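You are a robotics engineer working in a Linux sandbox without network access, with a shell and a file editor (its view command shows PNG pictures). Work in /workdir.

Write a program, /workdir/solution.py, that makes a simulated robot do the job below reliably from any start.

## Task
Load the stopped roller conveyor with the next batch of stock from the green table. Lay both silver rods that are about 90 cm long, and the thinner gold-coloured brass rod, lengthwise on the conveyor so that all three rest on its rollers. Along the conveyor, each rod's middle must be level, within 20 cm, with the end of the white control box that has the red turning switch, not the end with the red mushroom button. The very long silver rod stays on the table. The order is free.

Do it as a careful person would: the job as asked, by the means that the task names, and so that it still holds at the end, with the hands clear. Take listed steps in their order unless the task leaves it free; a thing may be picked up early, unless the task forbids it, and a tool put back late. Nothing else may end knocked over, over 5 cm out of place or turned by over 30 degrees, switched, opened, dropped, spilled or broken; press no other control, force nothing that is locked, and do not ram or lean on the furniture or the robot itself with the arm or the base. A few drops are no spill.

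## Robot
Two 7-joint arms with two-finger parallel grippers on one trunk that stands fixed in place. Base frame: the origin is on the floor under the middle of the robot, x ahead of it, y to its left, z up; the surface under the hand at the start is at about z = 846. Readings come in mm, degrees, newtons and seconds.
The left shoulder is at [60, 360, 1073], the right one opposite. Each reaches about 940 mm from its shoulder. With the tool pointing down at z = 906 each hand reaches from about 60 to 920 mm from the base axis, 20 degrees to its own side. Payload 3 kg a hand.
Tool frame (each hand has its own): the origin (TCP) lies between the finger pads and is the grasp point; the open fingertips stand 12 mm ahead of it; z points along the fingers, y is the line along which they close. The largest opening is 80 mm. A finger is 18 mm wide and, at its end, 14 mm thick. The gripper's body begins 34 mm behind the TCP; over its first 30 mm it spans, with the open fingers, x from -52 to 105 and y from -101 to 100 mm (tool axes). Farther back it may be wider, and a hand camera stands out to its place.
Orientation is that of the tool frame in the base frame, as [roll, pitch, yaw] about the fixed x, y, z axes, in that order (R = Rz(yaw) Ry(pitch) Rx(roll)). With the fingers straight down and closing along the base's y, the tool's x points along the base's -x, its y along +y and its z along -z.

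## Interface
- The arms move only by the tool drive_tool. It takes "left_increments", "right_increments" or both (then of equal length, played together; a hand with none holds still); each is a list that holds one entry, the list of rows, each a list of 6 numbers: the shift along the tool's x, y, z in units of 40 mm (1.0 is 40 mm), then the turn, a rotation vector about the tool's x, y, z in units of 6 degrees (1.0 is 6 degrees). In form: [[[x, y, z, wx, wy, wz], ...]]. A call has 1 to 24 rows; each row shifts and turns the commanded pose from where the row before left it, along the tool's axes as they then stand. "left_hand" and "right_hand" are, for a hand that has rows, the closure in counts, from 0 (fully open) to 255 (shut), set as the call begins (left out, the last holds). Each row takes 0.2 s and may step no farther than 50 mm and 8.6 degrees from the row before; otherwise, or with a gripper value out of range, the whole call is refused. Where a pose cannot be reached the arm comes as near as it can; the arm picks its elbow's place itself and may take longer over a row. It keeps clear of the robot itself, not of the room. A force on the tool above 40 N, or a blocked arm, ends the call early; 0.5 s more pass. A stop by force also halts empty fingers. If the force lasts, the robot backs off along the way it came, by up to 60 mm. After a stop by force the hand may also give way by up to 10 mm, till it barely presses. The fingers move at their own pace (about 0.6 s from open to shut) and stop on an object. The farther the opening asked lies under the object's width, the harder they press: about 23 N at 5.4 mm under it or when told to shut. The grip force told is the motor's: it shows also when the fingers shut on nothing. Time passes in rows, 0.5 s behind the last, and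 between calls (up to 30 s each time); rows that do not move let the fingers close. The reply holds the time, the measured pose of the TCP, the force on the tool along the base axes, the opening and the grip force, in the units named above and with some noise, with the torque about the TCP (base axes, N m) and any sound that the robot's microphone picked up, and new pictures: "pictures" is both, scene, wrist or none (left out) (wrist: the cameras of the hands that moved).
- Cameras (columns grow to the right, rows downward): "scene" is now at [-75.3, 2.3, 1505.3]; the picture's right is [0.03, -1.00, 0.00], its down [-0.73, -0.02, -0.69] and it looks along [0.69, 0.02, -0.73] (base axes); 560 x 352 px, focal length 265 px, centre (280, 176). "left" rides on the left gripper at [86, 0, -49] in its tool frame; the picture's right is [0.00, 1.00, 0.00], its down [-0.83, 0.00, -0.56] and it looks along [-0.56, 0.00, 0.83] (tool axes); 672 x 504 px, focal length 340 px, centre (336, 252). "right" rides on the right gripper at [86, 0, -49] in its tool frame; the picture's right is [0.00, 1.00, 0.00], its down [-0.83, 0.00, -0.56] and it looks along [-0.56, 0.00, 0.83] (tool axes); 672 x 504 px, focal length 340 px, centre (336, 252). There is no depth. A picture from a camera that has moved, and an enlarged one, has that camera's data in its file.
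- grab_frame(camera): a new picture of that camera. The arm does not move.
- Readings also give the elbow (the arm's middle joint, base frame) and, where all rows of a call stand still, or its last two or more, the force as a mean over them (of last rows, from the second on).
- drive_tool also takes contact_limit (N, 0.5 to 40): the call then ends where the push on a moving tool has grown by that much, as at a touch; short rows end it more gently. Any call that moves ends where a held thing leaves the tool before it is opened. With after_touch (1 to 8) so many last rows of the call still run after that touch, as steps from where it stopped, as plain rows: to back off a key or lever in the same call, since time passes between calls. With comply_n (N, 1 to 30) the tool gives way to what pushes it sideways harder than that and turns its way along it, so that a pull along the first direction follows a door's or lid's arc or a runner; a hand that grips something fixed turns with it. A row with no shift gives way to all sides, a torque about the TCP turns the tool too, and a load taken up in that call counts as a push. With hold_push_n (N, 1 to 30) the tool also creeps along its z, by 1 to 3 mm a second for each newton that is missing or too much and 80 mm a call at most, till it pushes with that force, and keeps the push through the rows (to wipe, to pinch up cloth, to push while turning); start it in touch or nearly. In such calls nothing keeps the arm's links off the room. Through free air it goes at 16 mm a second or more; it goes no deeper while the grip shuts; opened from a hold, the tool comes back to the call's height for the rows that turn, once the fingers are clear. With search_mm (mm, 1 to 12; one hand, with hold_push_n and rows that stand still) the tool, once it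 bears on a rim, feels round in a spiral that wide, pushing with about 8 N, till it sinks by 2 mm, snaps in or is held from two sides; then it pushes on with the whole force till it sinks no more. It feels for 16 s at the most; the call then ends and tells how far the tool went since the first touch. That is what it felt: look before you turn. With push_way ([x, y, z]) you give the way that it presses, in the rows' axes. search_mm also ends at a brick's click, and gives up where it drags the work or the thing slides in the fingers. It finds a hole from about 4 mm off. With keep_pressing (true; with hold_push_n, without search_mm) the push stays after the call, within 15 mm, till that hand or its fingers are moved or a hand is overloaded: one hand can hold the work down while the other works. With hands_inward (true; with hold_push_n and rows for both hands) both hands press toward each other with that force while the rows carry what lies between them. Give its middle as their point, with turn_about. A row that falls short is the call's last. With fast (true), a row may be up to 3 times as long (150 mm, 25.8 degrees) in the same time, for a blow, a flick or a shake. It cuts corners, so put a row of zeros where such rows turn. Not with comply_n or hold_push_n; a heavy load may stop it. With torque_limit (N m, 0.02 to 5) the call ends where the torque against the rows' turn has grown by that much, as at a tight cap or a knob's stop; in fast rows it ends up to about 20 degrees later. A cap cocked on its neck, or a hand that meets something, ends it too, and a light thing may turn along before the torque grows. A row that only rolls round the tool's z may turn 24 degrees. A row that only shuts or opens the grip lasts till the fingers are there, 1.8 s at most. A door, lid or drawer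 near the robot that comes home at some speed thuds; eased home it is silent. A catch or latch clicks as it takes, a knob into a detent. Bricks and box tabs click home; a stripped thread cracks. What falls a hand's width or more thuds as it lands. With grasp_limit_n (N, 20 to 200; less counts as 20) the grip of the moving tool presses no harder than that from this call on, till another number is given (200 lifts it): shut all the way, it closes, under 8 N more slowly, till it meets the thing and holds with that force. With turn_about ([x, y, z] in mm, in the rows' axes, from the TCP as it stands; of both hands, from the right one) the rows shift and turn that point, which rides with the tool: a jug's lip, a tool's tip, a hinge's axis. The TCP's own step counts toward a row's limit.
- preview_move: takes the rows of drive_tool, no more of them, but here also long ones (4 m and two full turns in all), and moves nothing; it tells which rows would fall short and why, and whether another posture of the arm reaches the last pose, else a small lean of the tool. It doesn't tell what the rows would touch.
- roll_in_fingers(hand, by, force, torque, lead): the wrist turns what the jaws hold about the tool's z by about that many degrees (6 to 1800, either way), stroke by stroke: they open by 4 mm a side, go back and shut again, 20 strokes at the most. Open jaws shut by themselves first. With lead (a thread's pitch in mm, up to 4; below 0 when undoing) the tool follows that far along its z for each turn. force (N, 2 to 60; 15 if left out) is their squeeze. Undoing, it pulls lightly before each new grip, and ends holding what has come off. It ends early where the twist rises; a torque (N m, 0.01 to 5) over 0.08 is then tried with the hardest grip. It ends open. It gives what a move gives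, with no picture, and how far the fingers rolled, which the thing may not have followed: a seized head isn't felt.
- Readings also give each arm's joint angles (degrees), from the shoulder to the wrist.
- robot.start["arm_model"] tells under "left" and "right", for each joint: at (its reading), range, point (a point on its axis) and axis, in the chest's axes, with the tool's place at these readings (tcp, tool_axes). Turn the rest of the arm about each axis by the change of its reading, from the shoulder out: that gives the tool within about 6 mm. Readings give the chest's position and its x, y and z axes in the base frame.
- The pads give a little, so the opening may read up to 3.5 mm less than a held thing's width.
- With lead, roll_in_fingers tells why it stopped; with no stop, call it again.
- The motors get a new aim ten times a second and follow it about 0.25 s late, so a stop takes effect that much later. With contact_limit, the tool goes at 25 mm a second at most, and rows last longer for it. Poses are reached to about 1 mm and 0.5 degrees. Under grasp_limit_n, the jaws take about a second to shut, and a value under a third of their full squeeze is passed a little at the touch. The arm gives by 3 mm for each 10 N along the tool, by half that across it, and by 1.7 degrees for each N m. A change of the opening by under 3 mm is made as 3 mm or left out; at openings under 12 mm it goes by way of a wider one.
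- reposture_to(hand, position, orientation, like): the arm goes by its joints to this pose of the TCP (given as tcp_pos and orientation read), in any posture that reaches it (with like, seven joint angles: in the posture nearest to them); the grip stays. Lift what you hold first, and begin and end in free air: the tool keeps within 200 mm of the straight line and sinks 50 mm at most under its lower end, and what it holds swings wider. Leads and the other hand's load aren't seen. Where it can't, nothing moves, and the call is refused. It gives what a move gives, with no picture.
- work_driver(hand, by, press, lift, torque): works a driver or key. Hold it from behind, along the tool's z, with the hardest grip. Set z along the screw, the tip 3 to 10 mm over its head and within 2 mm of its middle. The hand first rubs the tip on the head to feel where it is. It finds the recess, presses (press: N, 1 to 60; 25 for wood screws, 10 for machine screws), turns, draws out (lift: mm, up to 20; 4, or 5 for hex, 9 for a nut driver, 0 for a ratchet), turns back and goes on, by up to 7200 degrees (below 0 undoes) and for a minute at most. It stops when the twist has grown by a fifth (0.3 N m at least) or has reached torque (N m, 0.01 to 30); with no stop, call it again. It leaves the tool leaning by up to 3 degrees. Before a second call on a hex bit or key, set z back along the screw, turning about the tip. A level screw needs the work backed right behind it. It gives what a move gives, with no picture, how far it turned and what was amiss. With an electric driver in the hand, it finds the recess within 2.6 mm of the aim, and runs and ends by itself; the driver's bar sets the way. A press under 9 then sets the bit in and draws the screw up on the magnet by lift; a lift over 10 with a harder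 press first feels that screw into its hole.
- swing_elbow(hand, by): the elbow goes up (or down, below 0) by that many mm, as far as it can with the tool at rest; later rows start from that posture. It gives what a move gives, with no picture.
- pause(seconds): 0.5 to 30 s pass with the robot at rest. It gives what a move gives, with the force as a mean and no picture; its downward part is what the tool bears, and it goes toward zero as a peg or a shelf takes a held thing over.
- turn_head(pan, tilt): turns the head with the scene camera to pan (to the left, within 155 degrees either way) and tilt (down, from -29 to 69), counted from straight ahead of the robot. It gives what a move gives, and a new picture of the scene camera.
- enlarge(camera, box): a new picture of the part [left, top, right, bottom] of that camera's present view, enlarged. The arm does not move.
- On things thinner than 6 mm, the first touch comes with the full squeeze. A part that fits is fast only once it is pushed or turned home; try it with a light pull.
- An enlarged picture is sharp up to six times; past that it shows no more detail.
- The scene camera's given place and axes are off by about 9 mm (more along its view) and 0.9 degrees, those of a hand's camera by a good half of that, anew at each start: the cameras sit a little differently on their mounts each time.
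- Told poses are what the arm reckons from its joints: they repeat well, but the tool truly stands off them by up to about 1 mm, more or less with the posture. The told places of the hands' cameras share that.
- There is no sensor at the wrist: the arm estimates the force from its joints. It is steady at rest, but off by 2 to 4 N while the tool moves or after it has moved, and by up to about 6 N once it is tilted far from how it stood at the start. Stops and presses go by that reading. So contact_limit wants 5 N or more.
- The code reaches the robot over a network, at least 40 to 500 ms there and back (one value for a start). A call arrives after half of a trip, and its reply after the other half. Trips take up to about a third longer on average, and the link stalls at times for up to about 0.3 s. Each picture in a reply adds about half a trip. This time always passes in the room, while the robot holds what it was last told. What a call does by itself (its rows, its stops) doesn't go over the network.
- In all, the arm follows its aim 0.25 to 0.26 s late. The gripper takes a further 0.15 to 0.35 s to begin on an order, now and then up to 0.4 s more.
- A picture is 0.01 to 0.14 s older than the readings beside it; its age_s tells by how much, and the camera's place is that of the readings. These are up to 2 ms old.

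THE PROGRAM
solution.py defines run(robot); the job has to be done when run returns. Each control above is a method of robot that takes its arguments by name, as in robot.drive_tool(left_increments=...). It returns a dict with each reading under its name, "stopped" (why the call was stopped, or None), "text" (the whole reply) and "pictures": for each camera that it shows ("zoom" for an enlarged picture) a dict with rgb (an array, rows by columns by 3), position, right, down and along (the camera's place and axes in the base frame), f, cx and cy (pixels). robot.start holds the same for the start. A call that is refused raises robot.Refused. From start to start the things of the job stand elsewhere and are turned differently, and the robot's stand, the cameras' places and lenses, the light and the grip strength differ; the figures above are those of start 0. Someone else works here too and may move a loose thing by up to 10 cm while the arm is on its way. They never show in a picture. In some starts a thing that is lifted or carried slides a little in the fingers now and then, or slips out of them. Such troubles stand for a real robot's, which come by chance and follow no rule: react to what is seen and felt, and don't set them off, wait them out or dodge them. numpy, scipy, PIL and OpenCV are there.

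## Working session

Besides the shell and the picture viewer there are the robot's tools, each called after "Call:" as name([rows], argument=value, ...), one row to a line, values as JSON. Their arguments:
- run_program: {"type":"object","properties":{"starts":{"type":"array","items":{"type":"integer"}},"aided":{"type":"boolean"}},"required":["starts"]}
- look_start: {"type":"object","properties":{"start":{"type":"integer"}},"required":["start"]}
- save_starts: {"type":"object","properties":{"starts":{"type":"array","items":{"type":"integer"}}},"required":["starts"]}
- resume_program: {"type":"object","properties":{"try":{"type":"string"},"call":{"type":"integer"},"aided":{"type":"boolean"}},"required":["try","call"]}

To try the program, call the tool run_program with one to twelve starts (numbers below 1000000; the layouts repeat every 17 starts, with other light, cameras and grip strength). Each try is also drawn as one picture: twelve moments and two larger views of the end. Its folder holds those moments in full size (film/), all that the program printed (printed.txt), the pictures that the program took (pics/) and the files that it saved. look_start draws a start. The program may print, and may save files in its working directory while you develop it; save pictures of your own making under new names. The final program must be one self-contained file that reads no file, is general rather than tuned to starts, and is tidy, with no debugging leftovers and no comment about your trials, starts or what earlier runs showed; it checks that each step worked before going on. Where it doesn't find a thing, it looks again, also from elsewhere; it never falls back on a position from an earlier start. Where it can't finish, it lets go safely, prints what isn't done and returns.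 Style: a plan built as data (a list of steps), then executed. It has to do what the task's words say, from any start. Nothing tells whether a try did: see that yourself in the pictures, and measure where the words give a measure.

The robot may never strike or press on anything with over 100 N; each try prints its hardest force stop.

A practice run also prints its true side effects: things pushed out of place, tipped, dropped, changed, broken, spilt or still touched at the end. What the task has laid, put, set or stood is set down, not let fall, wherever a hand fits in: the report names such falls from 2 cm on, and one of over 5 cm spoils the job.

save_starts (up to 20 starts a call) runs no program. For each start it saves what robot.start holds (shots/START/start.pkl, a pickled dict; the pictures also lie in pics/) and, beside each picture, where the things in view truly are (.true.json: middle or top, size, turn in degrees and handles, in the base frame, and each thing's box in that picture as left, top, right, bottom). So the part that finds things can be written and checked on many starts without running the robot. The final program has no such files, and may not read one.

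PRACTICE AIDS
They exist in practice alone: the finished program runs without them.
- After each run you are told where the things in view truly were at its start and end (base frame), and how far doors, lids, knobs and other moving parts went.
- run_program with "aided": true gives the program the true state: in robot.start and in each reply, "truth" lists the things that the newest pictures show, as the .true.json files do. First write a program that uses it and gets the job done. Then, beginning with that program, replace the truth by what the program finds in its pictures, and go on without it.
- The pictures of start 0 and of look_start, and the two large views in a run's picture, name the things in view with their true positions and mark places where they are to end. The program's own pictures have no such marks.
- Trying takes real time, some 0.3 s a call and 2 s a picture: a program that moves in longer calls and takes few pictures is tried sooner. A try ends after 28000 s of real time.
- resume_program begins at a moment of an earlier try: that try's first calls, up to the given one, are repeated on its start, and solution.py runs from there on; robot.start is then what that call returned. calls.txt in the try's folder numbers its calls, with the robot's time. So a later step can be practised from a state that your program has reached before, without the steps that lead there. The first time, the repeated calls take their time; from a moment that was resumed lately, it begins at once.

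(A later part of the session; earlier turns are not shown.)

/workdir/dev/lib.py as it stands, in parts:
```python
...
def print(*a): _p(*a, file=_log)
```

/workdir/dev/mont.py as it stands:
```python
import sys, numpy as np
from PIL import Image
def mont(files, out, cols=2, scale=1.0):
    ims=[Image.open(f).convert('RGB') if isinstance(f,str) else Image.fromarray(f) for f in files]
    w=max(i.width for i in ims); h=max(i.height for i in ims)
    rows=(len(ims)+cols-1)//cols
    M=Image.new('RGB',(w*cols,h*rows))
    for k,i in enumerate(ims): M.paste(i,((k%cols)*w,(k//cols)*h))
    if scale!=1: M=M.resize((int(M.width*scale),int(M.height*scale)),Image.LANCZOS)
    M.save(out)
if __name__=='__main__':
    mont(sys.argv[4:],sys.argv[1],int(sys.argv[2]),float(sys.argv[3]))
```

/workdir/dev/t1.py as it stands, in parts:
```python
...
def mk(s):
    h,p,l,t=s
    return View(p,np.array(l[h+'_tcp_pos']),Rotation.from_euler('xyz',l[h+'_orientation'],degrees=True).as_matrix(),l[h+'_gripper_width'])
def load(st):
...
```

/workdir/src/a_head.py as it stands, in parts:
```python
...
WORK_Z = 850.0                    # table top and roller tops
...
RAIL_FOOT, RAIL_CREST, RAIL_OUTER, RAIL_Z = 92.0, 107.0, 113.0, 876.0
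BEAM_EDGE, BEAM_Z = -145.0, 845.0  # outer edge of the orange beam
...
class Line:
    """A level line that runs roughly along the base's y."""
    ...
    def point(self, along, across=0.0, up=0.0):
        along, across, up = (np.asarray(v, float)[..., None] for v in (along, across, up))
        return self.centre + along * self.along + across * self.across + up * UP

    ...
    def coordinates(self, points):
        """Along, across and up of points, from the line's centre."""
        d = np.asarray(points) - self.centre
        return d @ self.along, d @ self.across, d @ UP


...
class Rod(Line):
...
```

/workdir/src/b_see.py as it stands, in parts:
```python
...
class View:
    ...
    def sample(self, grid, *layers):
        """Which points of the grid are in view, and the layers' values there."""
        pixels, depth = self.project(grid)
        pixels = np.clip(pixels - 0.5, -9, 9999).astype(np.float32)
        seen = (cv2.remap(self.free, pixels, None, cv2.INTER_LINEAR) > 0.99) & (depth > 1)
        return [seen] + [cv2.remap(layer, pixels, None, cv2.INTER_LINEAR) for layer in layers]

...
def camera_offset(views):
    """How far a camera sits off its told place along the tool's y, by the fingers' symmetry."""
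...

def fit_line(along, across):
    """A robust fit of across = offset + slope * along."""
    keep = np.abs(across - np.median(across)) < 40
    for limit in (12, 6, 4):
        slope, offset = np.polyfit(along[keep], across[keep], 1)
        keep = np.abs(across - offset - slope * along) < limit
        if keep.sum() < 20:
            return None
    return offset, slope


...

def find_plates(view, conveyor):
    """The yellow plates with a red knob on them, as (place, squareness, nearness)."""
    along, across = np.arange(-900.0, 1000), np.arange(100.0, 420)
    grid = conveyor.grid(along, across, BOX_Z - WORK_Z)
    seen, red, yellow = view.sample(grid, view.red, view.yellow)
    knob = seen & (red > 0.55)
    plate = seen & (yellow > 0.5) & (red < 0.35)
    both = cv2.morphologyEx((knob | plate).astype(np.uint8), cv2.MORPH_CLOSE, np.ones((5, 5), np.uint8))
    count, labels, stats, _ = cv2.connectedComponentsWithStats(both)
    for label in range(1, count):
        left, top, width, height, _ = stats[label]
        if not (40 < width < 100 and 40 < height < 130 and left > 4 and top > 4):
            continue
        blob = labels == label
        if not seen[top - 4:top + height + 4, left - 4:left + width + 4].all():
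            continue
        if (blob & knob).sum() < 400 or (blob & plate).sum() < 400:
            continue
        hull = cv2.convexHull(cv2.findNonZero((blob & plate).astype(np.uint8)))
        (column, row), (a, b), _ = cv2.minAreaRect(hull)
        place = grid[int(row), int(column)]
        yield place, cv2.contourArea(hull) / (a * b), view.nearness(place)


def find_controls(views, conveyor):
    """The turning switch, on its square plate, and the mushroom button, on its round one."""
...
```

```bash
cd /workdir && cat >> src/b_see.py <<'E'


def rod_layer(view, kind):
    """A layer in which a rod of this kind stands out bright."""
    if kind == "brass":
        return view.yellow + 0.3 * view.light
    return view.light - 4 * view.green


def fit_outline(view, rod, span, shift=10.0, turn=1.5):
    """The rod's axis by its two outlines within a span along it, with the outlines' strength."""
    step = 0.25
    along = np.linspace(*span, 60)
    middle = along.mean()
    _, eye, height = rod.coordinates(view.eye)
    bearing, half = np.arctan2(-eye, height), np.arcsin(rod.radius / np.hypot(eye, height))
    low, high = eye + height * np.tan([bearing - half, bearing + half])
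    across = np.arange(low - shift - 6, high + shift + 6, step)
    layer, best = rod_layer(view, rod.kind), None
    starts = np.arange(int(4 / step), int((8 + 2 * shift) / step))
    widths = np.arange(int(0.92 * (high - low) / step), int(1.08 * (high - low) / step))
    stops = np.minimum(starts[:, None] + widths, len(across) - 1)
    for slope in np.radians(np.arange(-turn, turn + 0.01, 0.15)):
        seen, values = view.sample(rod.point(along[:, None], across + slope * (along - middle)[:, None]), layer)
        rise = np.gradient(cv2.GaussianBlur(values, (0, 0), 2, sigmaY=0.1), step, axis=1)
        count = seen.sum(axis=0)
        rise = (np.tanh(rise / 0.3) * seen).sum(axis=0) / np.maximum(count, 15)
        score = np.sqrt(np.maximum(rise[starts, None], 0) * np.maximum(-rise[stops], 0))
        i, j = np.unravel_index(np.argmax(score), score.shape)
        if best is None or score[i, j] > best[0]:
            best = score[i, j], slope, across[[starts[i], stops[i, j]]]
    strength, slope, edges = best
    bearings = np.arctan2(edges - eye, height)
    offset = eye + height * np.tan(bearings.mean())
    fit_outline.dz = height - rod.radius / np.sin(np.diff(bearings)[0] / 2) * np.cos(bearings.mean())
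    return replace(rod, centre=rod.point(0, offset - slope * middle), yaw=rod.yaw - np.degrees(slope)), strength
E
cat > dev/t3.py <<'E'
import sys; sys.path.insert(0,'dev')
from t1 import *
def rod(t): return Rod(np.array(t['centre'],float),(t['yaw']+90)%180-90,'brass' if 'brass' in t['name'] else 'silver',t['size'][1])
for f in sorted(glob.glob('runs/008_*')+glob.glob('runs/006_*')):
    try: S=pickle.load(open(f+'/shots.pkl','rb'))
    except: continue
    for s in S:
        if s[0]=='scene': continue
        v=mk(s); off=camera_offset([v]); v.eye=v.eye+off*v.tool[:,1]
        R=[rod(t) for t in s[3] if 'rod' in t['name'] and 'goal' not in t['name']]
        if not R: continue
        r=min(R,key=lambda r:abs(r.coordinates(v.tcp)[1])); a=r.coordinates(v.tcp)
        if abs(a[1])>10 or not 30<a[2]<70: continue
        span=(a[0]-60,a[0]+110) if s[0]=='right' else (a[0]-110,a[0]+60)
        q,st=fit_outline(v,r,span)
        print(f[5:],s[0],r.kind,'off %.1f'%off,'s %.0f'%a[0],'err@tcp %.1f'%(r.coordinates(q.point(a[0]))[1]),'yaw',r.yaw,'%.2f'%q.yaw,'str %.2f dz %.1f'%(st,fit_outline.dz))
print()
for st in (13,5,8,16,11,29):
    V,off,T=load(st)
    R=[rod(t) for t in T if 'rod' in t['name']]
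    cx=[t for t in T if t['name']=='roller conveyor'][0]['top'][0]
    R.append(Rod(np.array([cx+465,0,870.]),0,'silver',2800))
    for i in (6,8,9,7):
        v=V[i]; o=[]
        for r in R:
            a=r.coordinates(v.tcp)[0]; sp=(a-60,a+300) if i%2 else (a-300,a+60)
            sp=np.clip(sp,-r.length/2+10,r.length/2-10)
            if sp[1]-sp[0]<100: continue
            q,s=fit_outline(v,r,sp); m=sp.mean()
            o.append('%4.0f: %5.1f %5.2f %.2f %3.0f'%(r.centre[0]-v.eye[0],r.coordinates(q.point(m))[1],q.yaw-r.yaw,s,fit_outline.dz))
        print(st,i,' | '.join(sorted(o,key=lambda s:float(s[:4]))))
E
python3 dev/t3.py
```

```text
006_start10 right brass off -0.8 s -0 err@tcp 0.2 yaw 3.0 3.00 str 0.68 dz -2.8
006_start10 left silver off 5.8 s 219 err@tcp 0.3 yaw 0.0 -0.45 str 0.85 dz -4.4
006_start10 right silver off -0.8 s -339 err@tcp 0.2 yaw 0.0 0.15 str 0.68 dz 0.5
006_start10 left silver off 6.0 s 221 err@tcp 0.7 yaw 0.0 -0.45 str 0.69 dz -4.7
006_start10 right silver off -0.8 s -340 err@tcp 0.0 yaw 0.0 0.15 str 0.71 dz 1.1
006_start13 right brass off -4.4 s 0 err@tcp 1.4 yaw 0.0 0.45 str 0.72 dz -1.9
006_start13 left silver off 3.9 s 219 err@tcp -0.6 yaw 0.0 -0.45 str 0.83 dz -4.2
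006_start13 right silver off -4.1 s -340 err@tcp 1.0 yaw 0.0 0.30 str 0.70 dz -1.4
006_start13 left silver off 3.8 s 273 err@tcp -0.5 yaw -1.0 -1.30 str 0.79 dz -4.6
006_start13 right silver off -4.2 s -341 err@tcp 1.4 yaw -1.0 -0.70 str 0.78 dz -0.8
006_start5 right brass off -1.1 s 0 err@tcp -0.3 yaw 1.0 1.00 str 0.66 dz -7.3
006_start5 left silver off -0.9 s 150 err@tcp -1.5 yaw -3.0 -2.85 str 0.79 dz 6.6
006_start5 right silver off -0.9 s -340 err@tcp 1.6 yaw -3.0 -2.85 str 0.65 dz -3.2
006_start5 left silver off -0.7 s 220 err@tcp -0.3 yaw 0.0 -0.45 str 0.77 dz 6.6
006_start5 right silver off -1.1 s -340 err@tcp -0.4 yaw 0.0 -0.15 str 0.70 dz -3.2
008_start1 right brass off -0.5 s -0 err@tcp -0.3 yaw 2.0 1.70 str 0.69 dz -1.8
008_start1 left silver off -1.2 s -36 err@tcp -0.1 yaw 0.0 -0.15 str 0.69 dz -2.0
008_start1 right silver off -0.4 s -380 err@tcp -0.5 yaw 0.0 -0.30 str 0.69 dz 0.5
008_start1 left silver off -1.2 s 220 err@tcp -0.2 yaw 0.0 -0.15 str 0.76 dz -1.3
008_start1 right silver off -0.4 s -380 err@tcp -0.5 yaw 0.0 -0.30 str 0.79 dz 0.5
008_start3 right brass off 0.3 s 0 err@tcp 0.0 yaw -1.0 -1.00 str 0.68 dz -6.1
008_start3 left silver off -4.3 s -35 err@tcp -0.3 yaw 0.0 -0.30 str 0.74 dz -3.3
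008_start3 right silver off 0.3 s -380 err@tcp -0.1 yaw 0.0 0.00 str 0.66 dz -1.9
008_start3 left silver off -4.3 s 220 err@tcp -0.2 yaw 0.0 -0.15 str 0.74 dz -3.9
008_start3 right silver off 0.3 s -380 err@tcp -0.1 yaw 0.0 0.00 str 0.72 dz -1.9
008_start4 right brass off -0.4 s -1 err@tcp 0.5 yaw 3.0 3.15 str 0.68 dz 3.2
008_start4 left silver off -1.1 s -35 err@tcp 0.5 yaw 0.0 0.60 str 0.77 dz -2.6
008_start4 right silver off -0.3 s -380 err@tcp 0.3 yaw 0.0 0.15 str 0.65 dz 5.7
008_start4 left silver off -1.2 s 219 err@tcp 0.4 yaw 0.0 0.45 str 0.78 dz -3.2
008_start4 right silver off -0.4 s -380 err@tcp 0.3 yaw 0.0 0.15 str 0.71 dz 5.6
008_start6 right brass off -6.2 s -0 err@tcp 0.2 yaw -2.0 -1.55 str 0.70 dz 2.0
008_start6 left silver off -0.3 s -36 err@tcp -0.7 yaw 0.0 0.45 str 0.68 dz 3.5
008_start6 right silver off -6.2 s -380 err@tcp 0.2 yaw 0.0 0.00 str 0.67 dz 3.3
008_start6 left silver off -0.3 s 222 err@tcp -0.6 yaw 0.0 0.45 str 0.75 dz 3.9
008_start6 right silver off -6.4 s -380 err@tcp 0.2 yaw 0.0 0.00 str 0.78 dz 3.2
008_start7 right brass off -3.2 s -0 err@tcp -0.9 yaw 2.0 2.75 str 0.70 dz 2.1
008_start7 left silver off 0.7 s -34 err@tcp 1.0 yaw 0.0 0.45 str 0.54 dz 6.7
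008_start7 right silver off -3.3 s -380 err@tcp -0.8 yaw 0.0 0.75 str 0.62 dz 4.0
008_start7 left silver off 0.7 s 221 err@tcp 0.5 yaw 0.0 1.05 str 0.54 dz 6.6
008_start7 right silver off -3.2 s -380 err@tcp -0.7 yaw 0.0 0.90 str 0.68 dz 4.0
008_start9 right brass off -0.1 s -1 err@tcp 0.4 yaw -2.0 -1.10 str 0.69 dz -6.2
008_start9 left silver off -2.6 s -53 err@tcp -0.5 yaw -1.0 -1.15 str 0.76 dz 6.6
008_start9 right silver off -0.1 s -380 err@tcp -2.5 yaw -1.0 -0.85 str 0.72 dz -3.3
008_start9 left silver off -2.7 s 219 err@tcp -0.7 yaw 0.0 0.30 str 0.72 dz 6.6
008_start9 right silver off -0.1 s -380 err@tcp 0.1 yaw 0.0 0.60 str 0.77 dz -3.2

13 6   90:  -4.7 -0.30 0.53 -13 |  189:  -6.1 -0.45 0.77   0 |  250:  -8.3 -0.60 0.47 -14 |  250:  -8.3 -0.60 0.47 -14
13 8  -18:  -4.0  0.00 0.49 -33 |   91:  -4.6 -0.30 0.49 -11 |  190:  -6.3 -0.60 0.74  -2 |  251:  -8.3 -0.60 0.45 -14 |  251:  -8.3 -0.60 0.45 -14
13 9  -20:  -0.3  0.30 0.52 -33 |   89:  -0.3  0.15 0.52  -5 |  188:   0.3  0.15 0.70   1 |  249:  -1.2  0.15 0.45 -15 |  249:  -1.2  0.15 0.45 -15
13 7  -20:   0.7  0.30 0.52 -33 |  188:   0.2  0.15 0.67   3 |  249:  -0.9  0.15 0.45 -15 |  249:  -0.9  0.15 0.45 -15
5 6   89:  -3.9  0.15 0.54   6 |  179:  -1.9 -0.30 0.59   7 |  254:  -2.0 -0.30 0.40  -3 |  254:  -2.0 -0.30 0.40  -3
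5 8  -17:  -7.0  0.15 0.47 -34 |   89:  -2.5  0.15 0.48   4 |  179:  -2.2 -0.30 0.59   6 |  254:  -2.5 -0.45 0.39  -3 |  254:  -2.5 -0.45 0.39  -3
5 9  -17:  -0.8  0.00 0.52 -33 |   89:   1.6  0.15 0.49  -8 |  179:  -1.1 -0.15 0.61  -2 |  254:  -2.5 -0.30 0.44 -19 |  254:  -2.5 -0.30 0.44 -19
5 7  -17:   0.5  0.00 0.53 -32 |  179:  -0.9 -0.15 0.58  -2 |  254:  -2.7 -0.30 0.41 -14 |  254:  -2.7 -0.30 0.41 -14
8 6   93:  -0.2  0.15 0.64  -8 |  159:  -3.8  0.60 0.53 -18 |  253:  -5.2  0.15 0.44 -21 |  253:  -5.2  0.15 0.44 -21
8 8   95:  -0.3  0.15 0.57 -11 |  161:  -2.3  0.60 0.54 -14 |  255:  -5.4  0.15 0.44 -20 |  255:  -5.4  0.15 0.44 -20
8 9   12:  -2.8  0.00 0.57 -33 |   95:  -2.0 -0.15 0.61   1 |  161:  -1.3  0.30 0.59  -5 |  255:  -3.9 -0.30 0.48 -17 |  255:  -3.9 -0.30 0.48 -17
8 7   12:  -2.5  0.00 0.52 -32 |   95:  -2.0 -0.15 0.61   5 |  161:   0.1  0.30 0.59   1 |  255:  -3.9 -0.30 0.47 -17 |  255:  -3.9 -0.30 0.47 -17
16 6   94:   3.0  0.00 0.50   9 |  178:   6.1  0.00 0.58  11 |  254:   7.5  0.15 0.39  -0 |  254:   7.5  0.15 0.39  -0
16 8  -20:  -0.8  0.45 0.46 -32 |   94:   3.5  0.00 0.44   8 |  179:   6.3  0.00 0.57  11 |  254:   7.9  0.00 0.38   3 |  254:   7.9  0.00 0.38   3
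16 9  -24:  -4.1  0.75 0.50 -35 |   90:  -3.8  0.30 0.49  -4 |  175:  -4.9  0.30 0.59  -5 |  250:  -7.4  0.15 0.43 -25 |  250:  -7.4  0.15 0.43 -25
16 7  -23:  -2.1  0.90 0.49 -34 |  251:  -7.2  0.00 0.41 -21 |  251:  -7.2  0.00 0.41 -21
11 6   86:  -2.1  0.30 0.61   3 |  171:  -0.7  0.30 0.68   5 |  246:  -0.3  0.60 0.44  -4 |  246:  -0.3  0.60 0.44  -4
11 8  -60:  -3.8  0.00 0.47 -33 |   88:  -2.6  0.15 0.54   3 |  173:  -1.1  0.30 0.66   7 |  248:  -0.8  0.45 0.44  -4 |  248:  -0.8  0.45 0.44  -4
11 9  -50:   0.4 -0.30 0.53 -36 |   98:  -1.1 -0.30 0.57  -2 |  183:  -1.4 -0.45 0.66  -1 |  258:  -3.0 -0.60 0.48 -18 |  258:  -3.0 -0.60 0.48 -18
11 7  -49:   0.4 -0.30 0.54 -34 |   99:  -0.2 -0.45 0.55   2 |  184:  -0.3 -0.45 0.60  -0 |  259:  -3.0 -0.60 0.47 -19 |  259:  -3.0 -0.60 0.47 -19
29 6  -41:   0.7  0.15 0.49 -23 |   97:  -0.6  0.30 0.54  -2 |  182:   0.0  0.30 0.64   0 |  257:  -0.5  0.30 0.43  -8 |  257:  -0.5  0.30 0.43  -8
29 8  -39:  -0.1  0.00 0.52 -33 |   99:  -0.5  0.15 0.51  -0 |  184:   0.1  0.30 0.63   2 |  259:  -0.3  0.30 0.42  -8 |  259:  -0.3  0.30 0.42  -8
29 9  -45:   0.7 -0.60 0.54 -33 |   93:  -0.7 -0.45 0.56  -3 |  178:  -1.1 -0.45 0.66  -2 |  253:  -3.6 -0.60 0.47 -20 |  253:  -3.6 -0.60 0.47 -20
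29 7  -44:  -0.3 -0.75 0.53 -32 |  254:  -3.3 -0.60 0.47 -20 |  254:  -3.3 -0.60 0.47 -20
```

```bash
cd /workdir && python3 - <<'E'
s=open('src/b_see.py').read()
a=s.index('def fit_line'); b=s.index('def find_plates')
s=s[:a]+'''def line_through(a, b):
    """The line through two points, with its centre where it crosses y = 0."""
    slope = (a[0] - b[0]) / (a[1] - b[1])
    return Line(np.array([a[0] - slope * a[1], 0.0, a[2]]), -np.degrees(np.arctan(slope)))


def find_beam(view):
    """The point beside the hand on the outer edge of the conveyor's orange beam."""
    ys, xs = np.arange(-100.0, 100, 4), np.arange(-400.0, 300, 0.5)
    grid = Line(np.array([view.tcp[0], view.tcp[1], BEAM_Z]), 0.0).grid(ys, xs)
    seen, red, yellow = view.sample(grid, view.red, view.yellow)
    orange = seen & (red > 0.4) & (yellow > 0.25)
    first = np.argmax(orange, axis=1)
    rows = np.flatnonzero((orange.sum(axis=1) > 10) & (first > 10) & seen[np.arange(len(ys)), first - 10])
    if len(rows) < 15:
        return None
    edge = np.polyfit(ys[rows], xs[first[rows]], 1)
    if np.std(np.polyval(edge, ys[rows]) - xs[first[rows]]) > 3:
        return None
    return np.array([view.tcp[0] + edge[1], view.tcp[1], BEAM_Z])


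def find_trough(view, conveyor):
    """The point under the hand about which the conveyor's rails are symmetric."""
    level = conveyor.coordinates(view.tcp)[0]
    step = 0.25
    across = np.arange(-135, 135 + step, step)
    seen, light = view.sample(conveyor.grid(level + np.arange(-70.0, 70, 2), across, 15), view.light)
    edges = np.abs((np.gradient(light, step, axis=1) * seen).sum(axis=0) / np.maximum(seen.sum(axis=0), 1))
    edges = np.sqrt(cv2.GaussianBlur(edges[None], (0, 0), 3)[0])
    edges -= cv2.GaussianBlur(edges[None], (0, 0), 30)[0]
    shifts = np.arange(-120, 121)
    match = [edges @ np.roll(edges[::-1], s) for s in shifts]
    return conveyor.point(level, shifts[np.argmax(match)] * step / 2)


def depth_offset(view, beam, conveyor):
    """How far a camera sits off its told place along its view, by how wide the conveyor looks."""
    _, (eye, seen_at), _ = conveyor.coordinates([view.eye, beam])
    too_low = (view.eye[2] - BEAM_Z) * (1 - (BEAM_EDGE - eye) / (seen_at - eye))
    return float(np.clip(too_low / -view.axes[2, 2], -15, 15))


'''+s[b:]
s=s.replace("int(0.92 * (high - low) / step), int(1.08 *","int(0.88 * (high - low) / step), int(1.12 *")
open('src/b_see.py','w').write(s)
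t=open('dev/t1.py').read()
t=t[:t.index("    T={}")]+'''    c=line_through(*[find_beam(v)+[145,0,5] for v in V[:2]])
    c=line_through(*[find_trough(v,c) for v in V[2:4]])
    dep=[depth_offset(v,find_beam(v),c) for v in V[2:4]]
    for i,v in enumerate(V): v.eye=v.eye+dep[i%2]*v.axes[2]
    load.c=c; load.dep=dep
    T={}
    for s in S:
        for t in s[3]: T[(t['name'],tuple(t.get('centre',t.get('top'))))]=t
    return V,off,list(T.values())
if __name__=='__main__':
  for st in (13,5,8,16,11,29):
    V,off,T=load(st); c=load.c
    cx=[t for t in T if t['name']=='roller conveyor'][0]['top'][0]
    print(st,'off',np.array(off),'dep',np.array(load.dep),c.point([250,-250])[:,0]-cx, [round(find_beam(v)[0]-cx,1) for v in V[:2]])
    print('  ',np.array(find_controls(V[4:],c)).ravel(),[t['centre'] for t in T if 'red' in t['name']])
'''
open('dev/t1.py','w').write(t)
E
python3 dev/t1.py; python3 dev/t3.py | tail -24 | cut -c1-125
```

```text
13 off [ 3.77 -4.35] dep [ 2.11 -3.8 ] [2.69 1.77] [np.float64(-145.3), np.float64(-143.9)]
   [667.6  202.65 900.   667.25 548.65 900.  ] [[670.0, 195.0, 911.0], [670.0, 535.0, 927.0]]
5 off [-0.68 -1.08] dep [-11.81  -5.42] [-11.57   0.01] [np.float64(-156.9), np.float64(-146.0)]
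   [612.92 144.53 900.   612.88 491.62 900.  ] [[620.0, 485.0, 927.0], [620.0, 145.0, 911.0]]
8 off [-0.13  1.9 ] dep [-9.67  0.21] [ 4.48 -0.05] [np.float64(-141.8), np.float64(-146.5)]
   [620.08  94.26 900.   621.25 444.26 900.  ] [[620.0, 435.0, 927.0], [620.0, 95.0, 911.0]]
16 off [ 0.   -2.69] dep [-11.09  -7.8 ] [-7.01 -0.68] [np.float64(-150.7), np.float64(-147.4)]
   [618.65 199.52 900.   618.26 546.54 900.  ] [[620.0, 195.0, 911.0], [620.0, 535.0, 927.0]]
11 off [7.85 4.09] dep [ 5.91 -3.11] [-2.41 -0.35] [np.float64(-147.7), np.float64(-145.7)]
   [566.04 140.79 900.   567.62 486.8  900.  ] [[570.0, 485.0, 927.0], [570.0, 145.0, 911.0]]
29 off [-3.37  0.  ] dep [ 1.98 -5.52] [0.07 0.27] [np.float64(-145.6), np.float64(-145.9)]
   [618.07 250.08 900.   617.94 589.08 900.  ] [[620.0, 245.0, 911.0], [620.0, 585.0, 927.0]]
13 6   90:  -5.0 -0.30 0.53 -13 |  189:  -6.9 -0.45 0.78  -4 |  250:  -9.5 -0.60 0.47 -16 |  250:  -9.5 -0.60 0.47 -16
13 8  -18:  -3.8  0.00 0.50 -51 |   91:  -5.0 -0.30 0.49 -13 |  190:  -6.9 -0.45 0.74  -4 |  251:  -9.2 -0.60 0.45 -16 |  251
13 9  -20:  -0.8  0.45 0.52 -42 |   89:   0.4  0.15 0.52  -2 |  188:   1.6  0.15 0.70   5 |  249:   0.6  0.15 0.45 -11 |  249
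13 7  -20:   0.2  0.45 0.52 -42 |  188:   1.5  0.15 0.66   7 |  249:   0.9  0.15 0.45 -11 |  249:   0.9  0.15 0.45 -11
5 6   90:  -2.4  0.15 0.53  15 |  180:   2.2 -0.30 0.58  18 |  255:   4.0 -0.30 0.39   6 |  255:   4.0 -0.30 0.39   6
5 8  -16:  -8.8  0.15 0.47 -26 |   90:  -1.4  0.15 0.47  11 |  180:   1.6 -0.30 0.57  18 |  255:   3.2 -0.45 0.38   6 |  255:
5 9  -17:  -1.4  0.00 0.53 -47 |   89:   2.2  0.15 0.48  -6 |  179:   0.7 -0.15 0.61   2 |  254:   0.2 -0.30 0.43 -13 |  254:
5 7  -16:  -0.1  0.00 0.53 -46 |  180:   0.9 -0.15 0.58   2 |  255:  -0.2 -0.30 0.40 -11 |  255:  -0.2 -0.30 0.40 -11
8 6   94:   1.2  0.15 0.63  -1 |  160:  -1.0  0.60 0.53  -9 |  254:  -0.3  0.15 0.43 -14 |  254:  -0.3  0.15 0.43 -14
8 8   96:   1.2  0.15 0.56  -2 |  162:   0.6  0.60 0.53  -8 |  256:  -0.4  0.15 0.43 -15 |  256:  -0.4  0.15 0.43 -15
8 9   12:  -2.8  0.00 0.58 -42 |   95:  -2.0 -0.15 0.61   1 |  161:  -1.5  0.30 0.59  -3 |  255:  -3.9 -0.30 0.48 -17 |  255:
8 7   12:  -2.5  0.00 0.53 -41 |   95:  -2.0 -0.15 0.61   5 |  161:   0.1  0.30 0.59   1 |  255:  -4.0 -0.30 0.47 -19 |  255:
16 6   94:   4.7  0.00 0.49  15 |  179:   9.7  0.00 0.58  21 |  254:  12.9  0.00 0.38  12 |  254:  12.9  0.00 0.38  12
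16 8  -19:  -1.4  0.30 0.45 -29 |   95:   5.1  0.00 0.43  15 |  180:  10.1  0.00 0.56  22 |  255:  13.0 -0.15 0.35  14 |  255
16 9  -23:  -4.6  0.75 0.51 -45 |   91:  -2.6  0.30 0.49   3 |  176:  -2.4  0.30 0.59   3 |  251:  -3.5  0.00 0.42 -19 |  251
16 7  -23:  -3.3  0.90 0.51 -52 |  251:  -3.5  0.15 0.40 -15 |  251:  -3.5  0.15 0.40 -15
11 6   86:  -2.8  0.30 0.61  -1 |  171:  -2.6  0.30 0.69  -1 |  246:  -3.3  0.45 0.44  -8 |  246:  -3.3  0.45 0.44  -8
11 8  -60:  -2.8  0.00 0.48 -42 |   88:  -3.4  0.15 0.55  -2 |  173:  -3.0  0.30 0.67   1 |  248:  -3.6  0.45 0.44  -8 |  248
11 9  -50:  -0.1 -0.30 0.53 -45 |   98:  -0.8 -0.30 0.57   0 |  183:  -0.5 -0.45 0.66   1 |  258:  -1.3 -0.60 0.48 -13 |  258
11 7  -49:  -0.3 -0.30 0.54 -43 |   99:   0.2 -0.30 0.55   4 |  184:   0.8 -0.45 0.59   4 |  259:  -1.3 -0.60 0.47 -17 |  259
29 6  -41:   1.2  0.30 0.49 -23 |   97:  -0.9  0.30 0.54  -2 |  182:  -0.7  0.15 0.64   0 |  257:  -1.7  0.15 0.43 -10 |  257
29 8  -40:   0.4  0.00 0.52 -33 |   98:  -0.6  0.30 0.51  -2 |  183:  -0.5  0.30 0.63  -0 |  258:  -1.3  0.30 0.42  -8 |  258
29 9  -44:  -0.3 -0.60 0.55 -43 |   94:   0.1 -0.45 0.56   1 |  179:   0.8 -0.60 0.65   0 |  254:  -0.7 -0.60 0.47 -16 |  254
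29 7  -44:  -1.1 -0.75 0.54 -46 |  254:  -0.6 -0.60 0.46 -14 |  254:  -0.6 -0.60 0.46 -14
```

```bash
cd /workdir && cat > dev/t4.py <<'E'
import sys; sys.path.insert(0,'dev')
from t1 import *
from mont import mont
outs=[]
for st in (13,5,8,16,11,29):
    S=pickle.load(open(f'runs/010_start{st}/shots.pkl','rb'))
    V=[mk(s) for s in S]
    off=[camera_offset(V[i::2]) for i in (0,1)]
    for i,v in enumerate(V): v.eye=v.eye+off[i%2]*v.tool[:,1]
    cx=[t for s in S for t in s[3] if t['name']=='roller conveyor'][0]['top'][0]
    c=Line(np.array([cx,0,850.]),0)
    for v in V[2:4]:
        g=c.grid(v.tcp[1]+np.arange(-70,70,.8),np.arange(-170,170,.5),20)
        im=v.sample(g,v.rgb)[1]
        for a in (-145,-113,-107,-92,0,92,107,113): im[:25,int((a+170)*2)]=(0,255,0)
        outs.append(im)
mont(outs,'pics/a.png',2,1)
E
python3 dev/t4.py
```

```text
(no output)
```

View /workdir/pics/a.png

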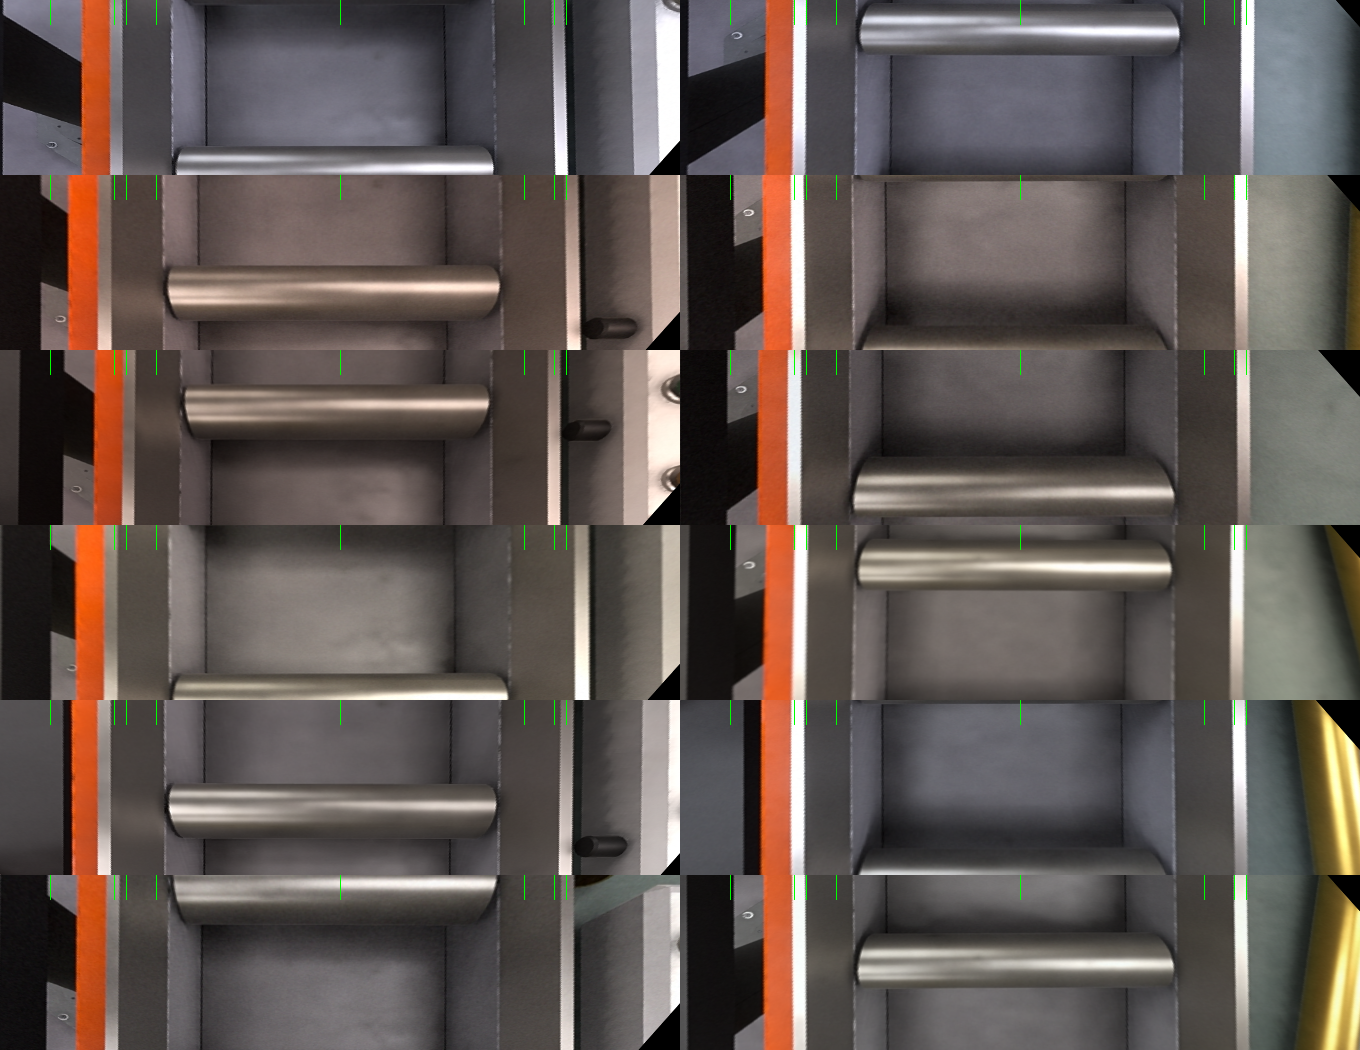

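```bash
cd /workdir && python3 - <<'E'
s=open('src/b_see.py').read()
a=s.index('def find_trough'); b=s.index('def find_plates')
s=s[:a]+'''def find_rails(view, conveyor):
    """The middle between the rails' bright crests under the hand, and the camera's
    offset along its view as told by how far apart the crests look."""
    level = conveyor.coordinates(view.tcp)[0]
    along, outward = level + np.arange(-70.0, 70, 2), np.arange(RAIL_CREST - 28, RAIL_CREST + 28, 0.25)
    crests = []
    for side in (-1, 1):
        seen, rgb = view.sample(conveyor.grid(along, side * outward, RAIL_Z - WORK_Z), view.rgb)
        if seen.all(axis=1).sum() < 15:
            return None
        profile = rgb[seen.all(axis=1), :, 2].mean(axis=0)
        rise = np.gradient(cv2.GaussianBlur(profile[None], (0, 0), 3)[0])
        first = np.argmax(rise > 0.6 * rise.max())
        crests.append(side * outward[first + np.argmax(rise[first:first + 12])])
    scale = (crests[1] - crests[0]) / (2 * RAIL_CREST)
    if abs(scale - 1) > 0.13:
        return None
    eye = conveyor.coordinates(view.eye)[1]
    too_high = (view.eye[2] - RAIL_Z) * (1 - 1 / scale)
    return conveyor.point(level, eye + (np.mean(crests) - eye) / scale), too_high / -view.axes[2, 2]


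'''+s[b:]
open('src/b_see.py','w').write(s)
t=open('dev/t1.py').read()
t=t.replace('''    c=line_through(*[find_trough(v,c) for v in V[2:4]])
    dep=[depth_offset(v,find_beam(v),c) for v in V[2:4]]
''','''    r=[find_rails(v,c) for v in V[2:4]]
    c=line_through(r[0][0],r[1][0]); dep=[r[0][1],r[1][1]]
''')
open('dev/t1.py','w').write(t)
E
python3 dev/t1.py; python3 dev/t3.py | tail -24 | cut -c1-112
```

```text
13 off [ 3.77 -4.35] dep [-5.05 -3.35] [-1.24  1.24] [np.float64(-147.3), np.float64(-143.7)]
   [665.99 202.95 900.   666.27 549.96 900.  ] [[670.0, 195.0, 911.0], [670.0, 535.0, 927.0]]
5 off [-0.68 -1.08] dep [ 7.16 -6.16] [-1.78 -0.58] [np.float64(-149.2), np.float64(-146.2)]
   [615.47 147.46 900.   615.64 493.46 900.  ] [[620.0, 485.0, 927.0], [620.0, 145.0, 911.0]]
8 off [-0.13  1.9 ] dep [-15.65  -2.51] [ 0.84 -0.97] [np.float64(-144.0), np.float64(-147.6)]
   [620.29  97.29 900.   620.54 442.29 900.  ] [[620.0, 435.0, 927.0], [620.0, 95.0, 911.0]]
16 off [ 0.   -2.69] dep [ 8.19 -9.67] [ 1.5  -0.91] [np.float64(-143.2), np.float64(-148.2)]
   [620.26 199.06 900.   620.93 546.06 900.  ] [[620.0, 195.0, 911.0], [620.0, 535.0, 927.0]]
11 off [7.85 4.09] dep [ 3.76 -7.05] [-3.06 -0.89] [np.float64(-148.9), np.float64(-147.7)]
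   [565.41 141.84 900.   567.92 486.85 900.  ] [[570.0, 485.0, 927.0], [570.0, 145.0, 911.0]]
29 off [-3.37  0.  ] dep [ 0.55 -6.46] [-1.1  -0.21] [np.float64(-146.2), np.float64(-146.3)]
   [618.9  250.35 900.   618.29 589.35 900.  ] [[620.0, 245.0, 911.0], [620.0, 585.0, 927.0]]
13 6   90:  -4.1 -0.30 0.53  -6 |  189:  -4.4 -0.45 0.77   4 |  250:  -5.9 -0.60 0.47  -8 |  250:  -5.9 -0.60 0.
13 8  -18:  -4.8  0.00 0.49 -42 |   91:  -4.1 -0.30 0.49  -6 |  190:  -4.5 -0.45 0.74   2 |  251:  -5.9 -0.60 0.
13 9  -20:  -0.8  0.45 0.52 -42 |   89:   0.4  0.15 0.52  -2 |  188:   1.5  0.15 0.70   3 |  249:   0.5  0.15 0.
13 7  -20:   0.5  0.30 0.52 -42 |  188:   1.3  0.15 0.66   5 |  249:   0.7  0.15 0.45 -13 |  249:   0.7  0.15 0.
5 6   88:  -4.8  0.15 0.55  -0 |  178:  -4.3 -0.30 0.60   1 |  253:  -5.7 -0.45 0.40  -9 |  253:  -5.7 -0.45 0.4
5 8  -17:  -6.2  0.15 0.48 -47 |   89:  -3.3  0.15 0.49  -4 |  179:  -4.7 -0.45 0.59   3 |  254:  -6.2 -0.45 0.3
5 9  -16:  -1.5  0.00 0.53 -42 |   90:   2.3  0.15 0.48  -4 |  180:   1.0 -0.30 0.61   4 |  255:   0.6 -0.30 0.4
5 7  -16:  -0.3  0.00 0.53 -42 |  180:   1.2 -0.30 0.58   2 |  255:   0.2 -0.30 0.40  -9 |  255:   0.2 -0.30 0.4
8 6   94:   1.9  0.15 0.63   3 |  160:   0.6  0.60 0.52  -3 |  254:   2.6  0.15 0.42  -8 |  254:   2.6  0.15 0.4
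8 8   96:   2.1  0.15 0.55   1 |  162:   2.3  0.60 0.53  -4 |  256:   2.5  0.15 0.42  -9 |  256:   2.5  0.15 0.4
8 9   13:  -2.6  0.00 0.57 -37 |   96:  -1.6 -0.15 0.60   3 |  162:  -0.6  0.30 0.58  -1 |  256:  -2.5 -0.30 0.4
8 7   12:  -2.5  0.00 0.53 -41 |   95:  -1.6 -0.15 0.60   7 |  161:   0.8  0.30 0.59   1 |  255:  -2.6 -0.30 0.4
16 6   93:   1.8  0.00 0.50   0 |  178:   3.2  0.00 0.59   5 |  253:   3.2  0.15 0.40  -6 |  253:   3.2  0.15 0.
16 8  -20:  -0.4  0.30 0.47 -45 |   94:   2.3  0.00 0.45  -0 |  179:   3.4  0.00 0.58   5 |  254:   3.6  0.00 0.
16 9  -23:  -4.6  0.75 0.51 -45 |   91:  -2.4  0.30 0.49   3 |  176:  -1.7  0.30 0.59   5 |  251:  -2.6  0.00 0.
16 7  -22:  -3.7  0.90 0.51 -48 |  252:  -2.6  0.15 0.40 -13 |  252:  -2.6  0.15 0.40 -13
11 6   86:  -2.7  0.15 0.61   1 |  171:  -1.8  0.30 0.68   3 |  246:  -2.2  0.45 0.44  -6 |  246:  -2.2  0.45 0.
11 8  -60:  -3.0 -0.15 0.48 -42 |   88:  -3.0  0.15 0.54   1 |  173:  -2.4  0.30 0.66   3 |  248:  -2.7  0.45 0.
11 9  -50:  -0.6 -0.30 0.53 -45 |   98:  -0.1 -0.30 0.56   2 |  183:   1.1 -0.45 0.65   5 |  258:   0.6 -0.60 0.
11 7  -49:  -1.1 -0.30 0.54 -43 |   99:   0.9 -0.30 0.54   6 |  184:   2.2 -0.45 0.59   6 |  259:   0.7 -0.60 0.
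29 6  -41:   0.7  0.15 0.49 -23 |   97:  -0.6  0.30 0.54  -2 |  182:  -0.2  0.30 0.64   0 |  257:  -1.0  0.15 0.
29 8  -39:   0.1  0.00 0.52 -29 |   99:  -0.5  0.30 0.51  -0 |  184:  -0.1  0.30 0.63   2 |  259:  -0.5  0.30 0.
29 9  -44:  -0.6 -0.60 0.55 -43 |   94:   0.3 -0.45 0.56   1 |  179:   1.2 -0.60 0.65   2 |  254:  -0.4 -0.60 0.
29 7  -44:  -1.3 -0.75 0.54 -42 |  254:  -0.1 -0.60 0.46 -14 |  254:  -0.1 -0.60 0.46 -14
```

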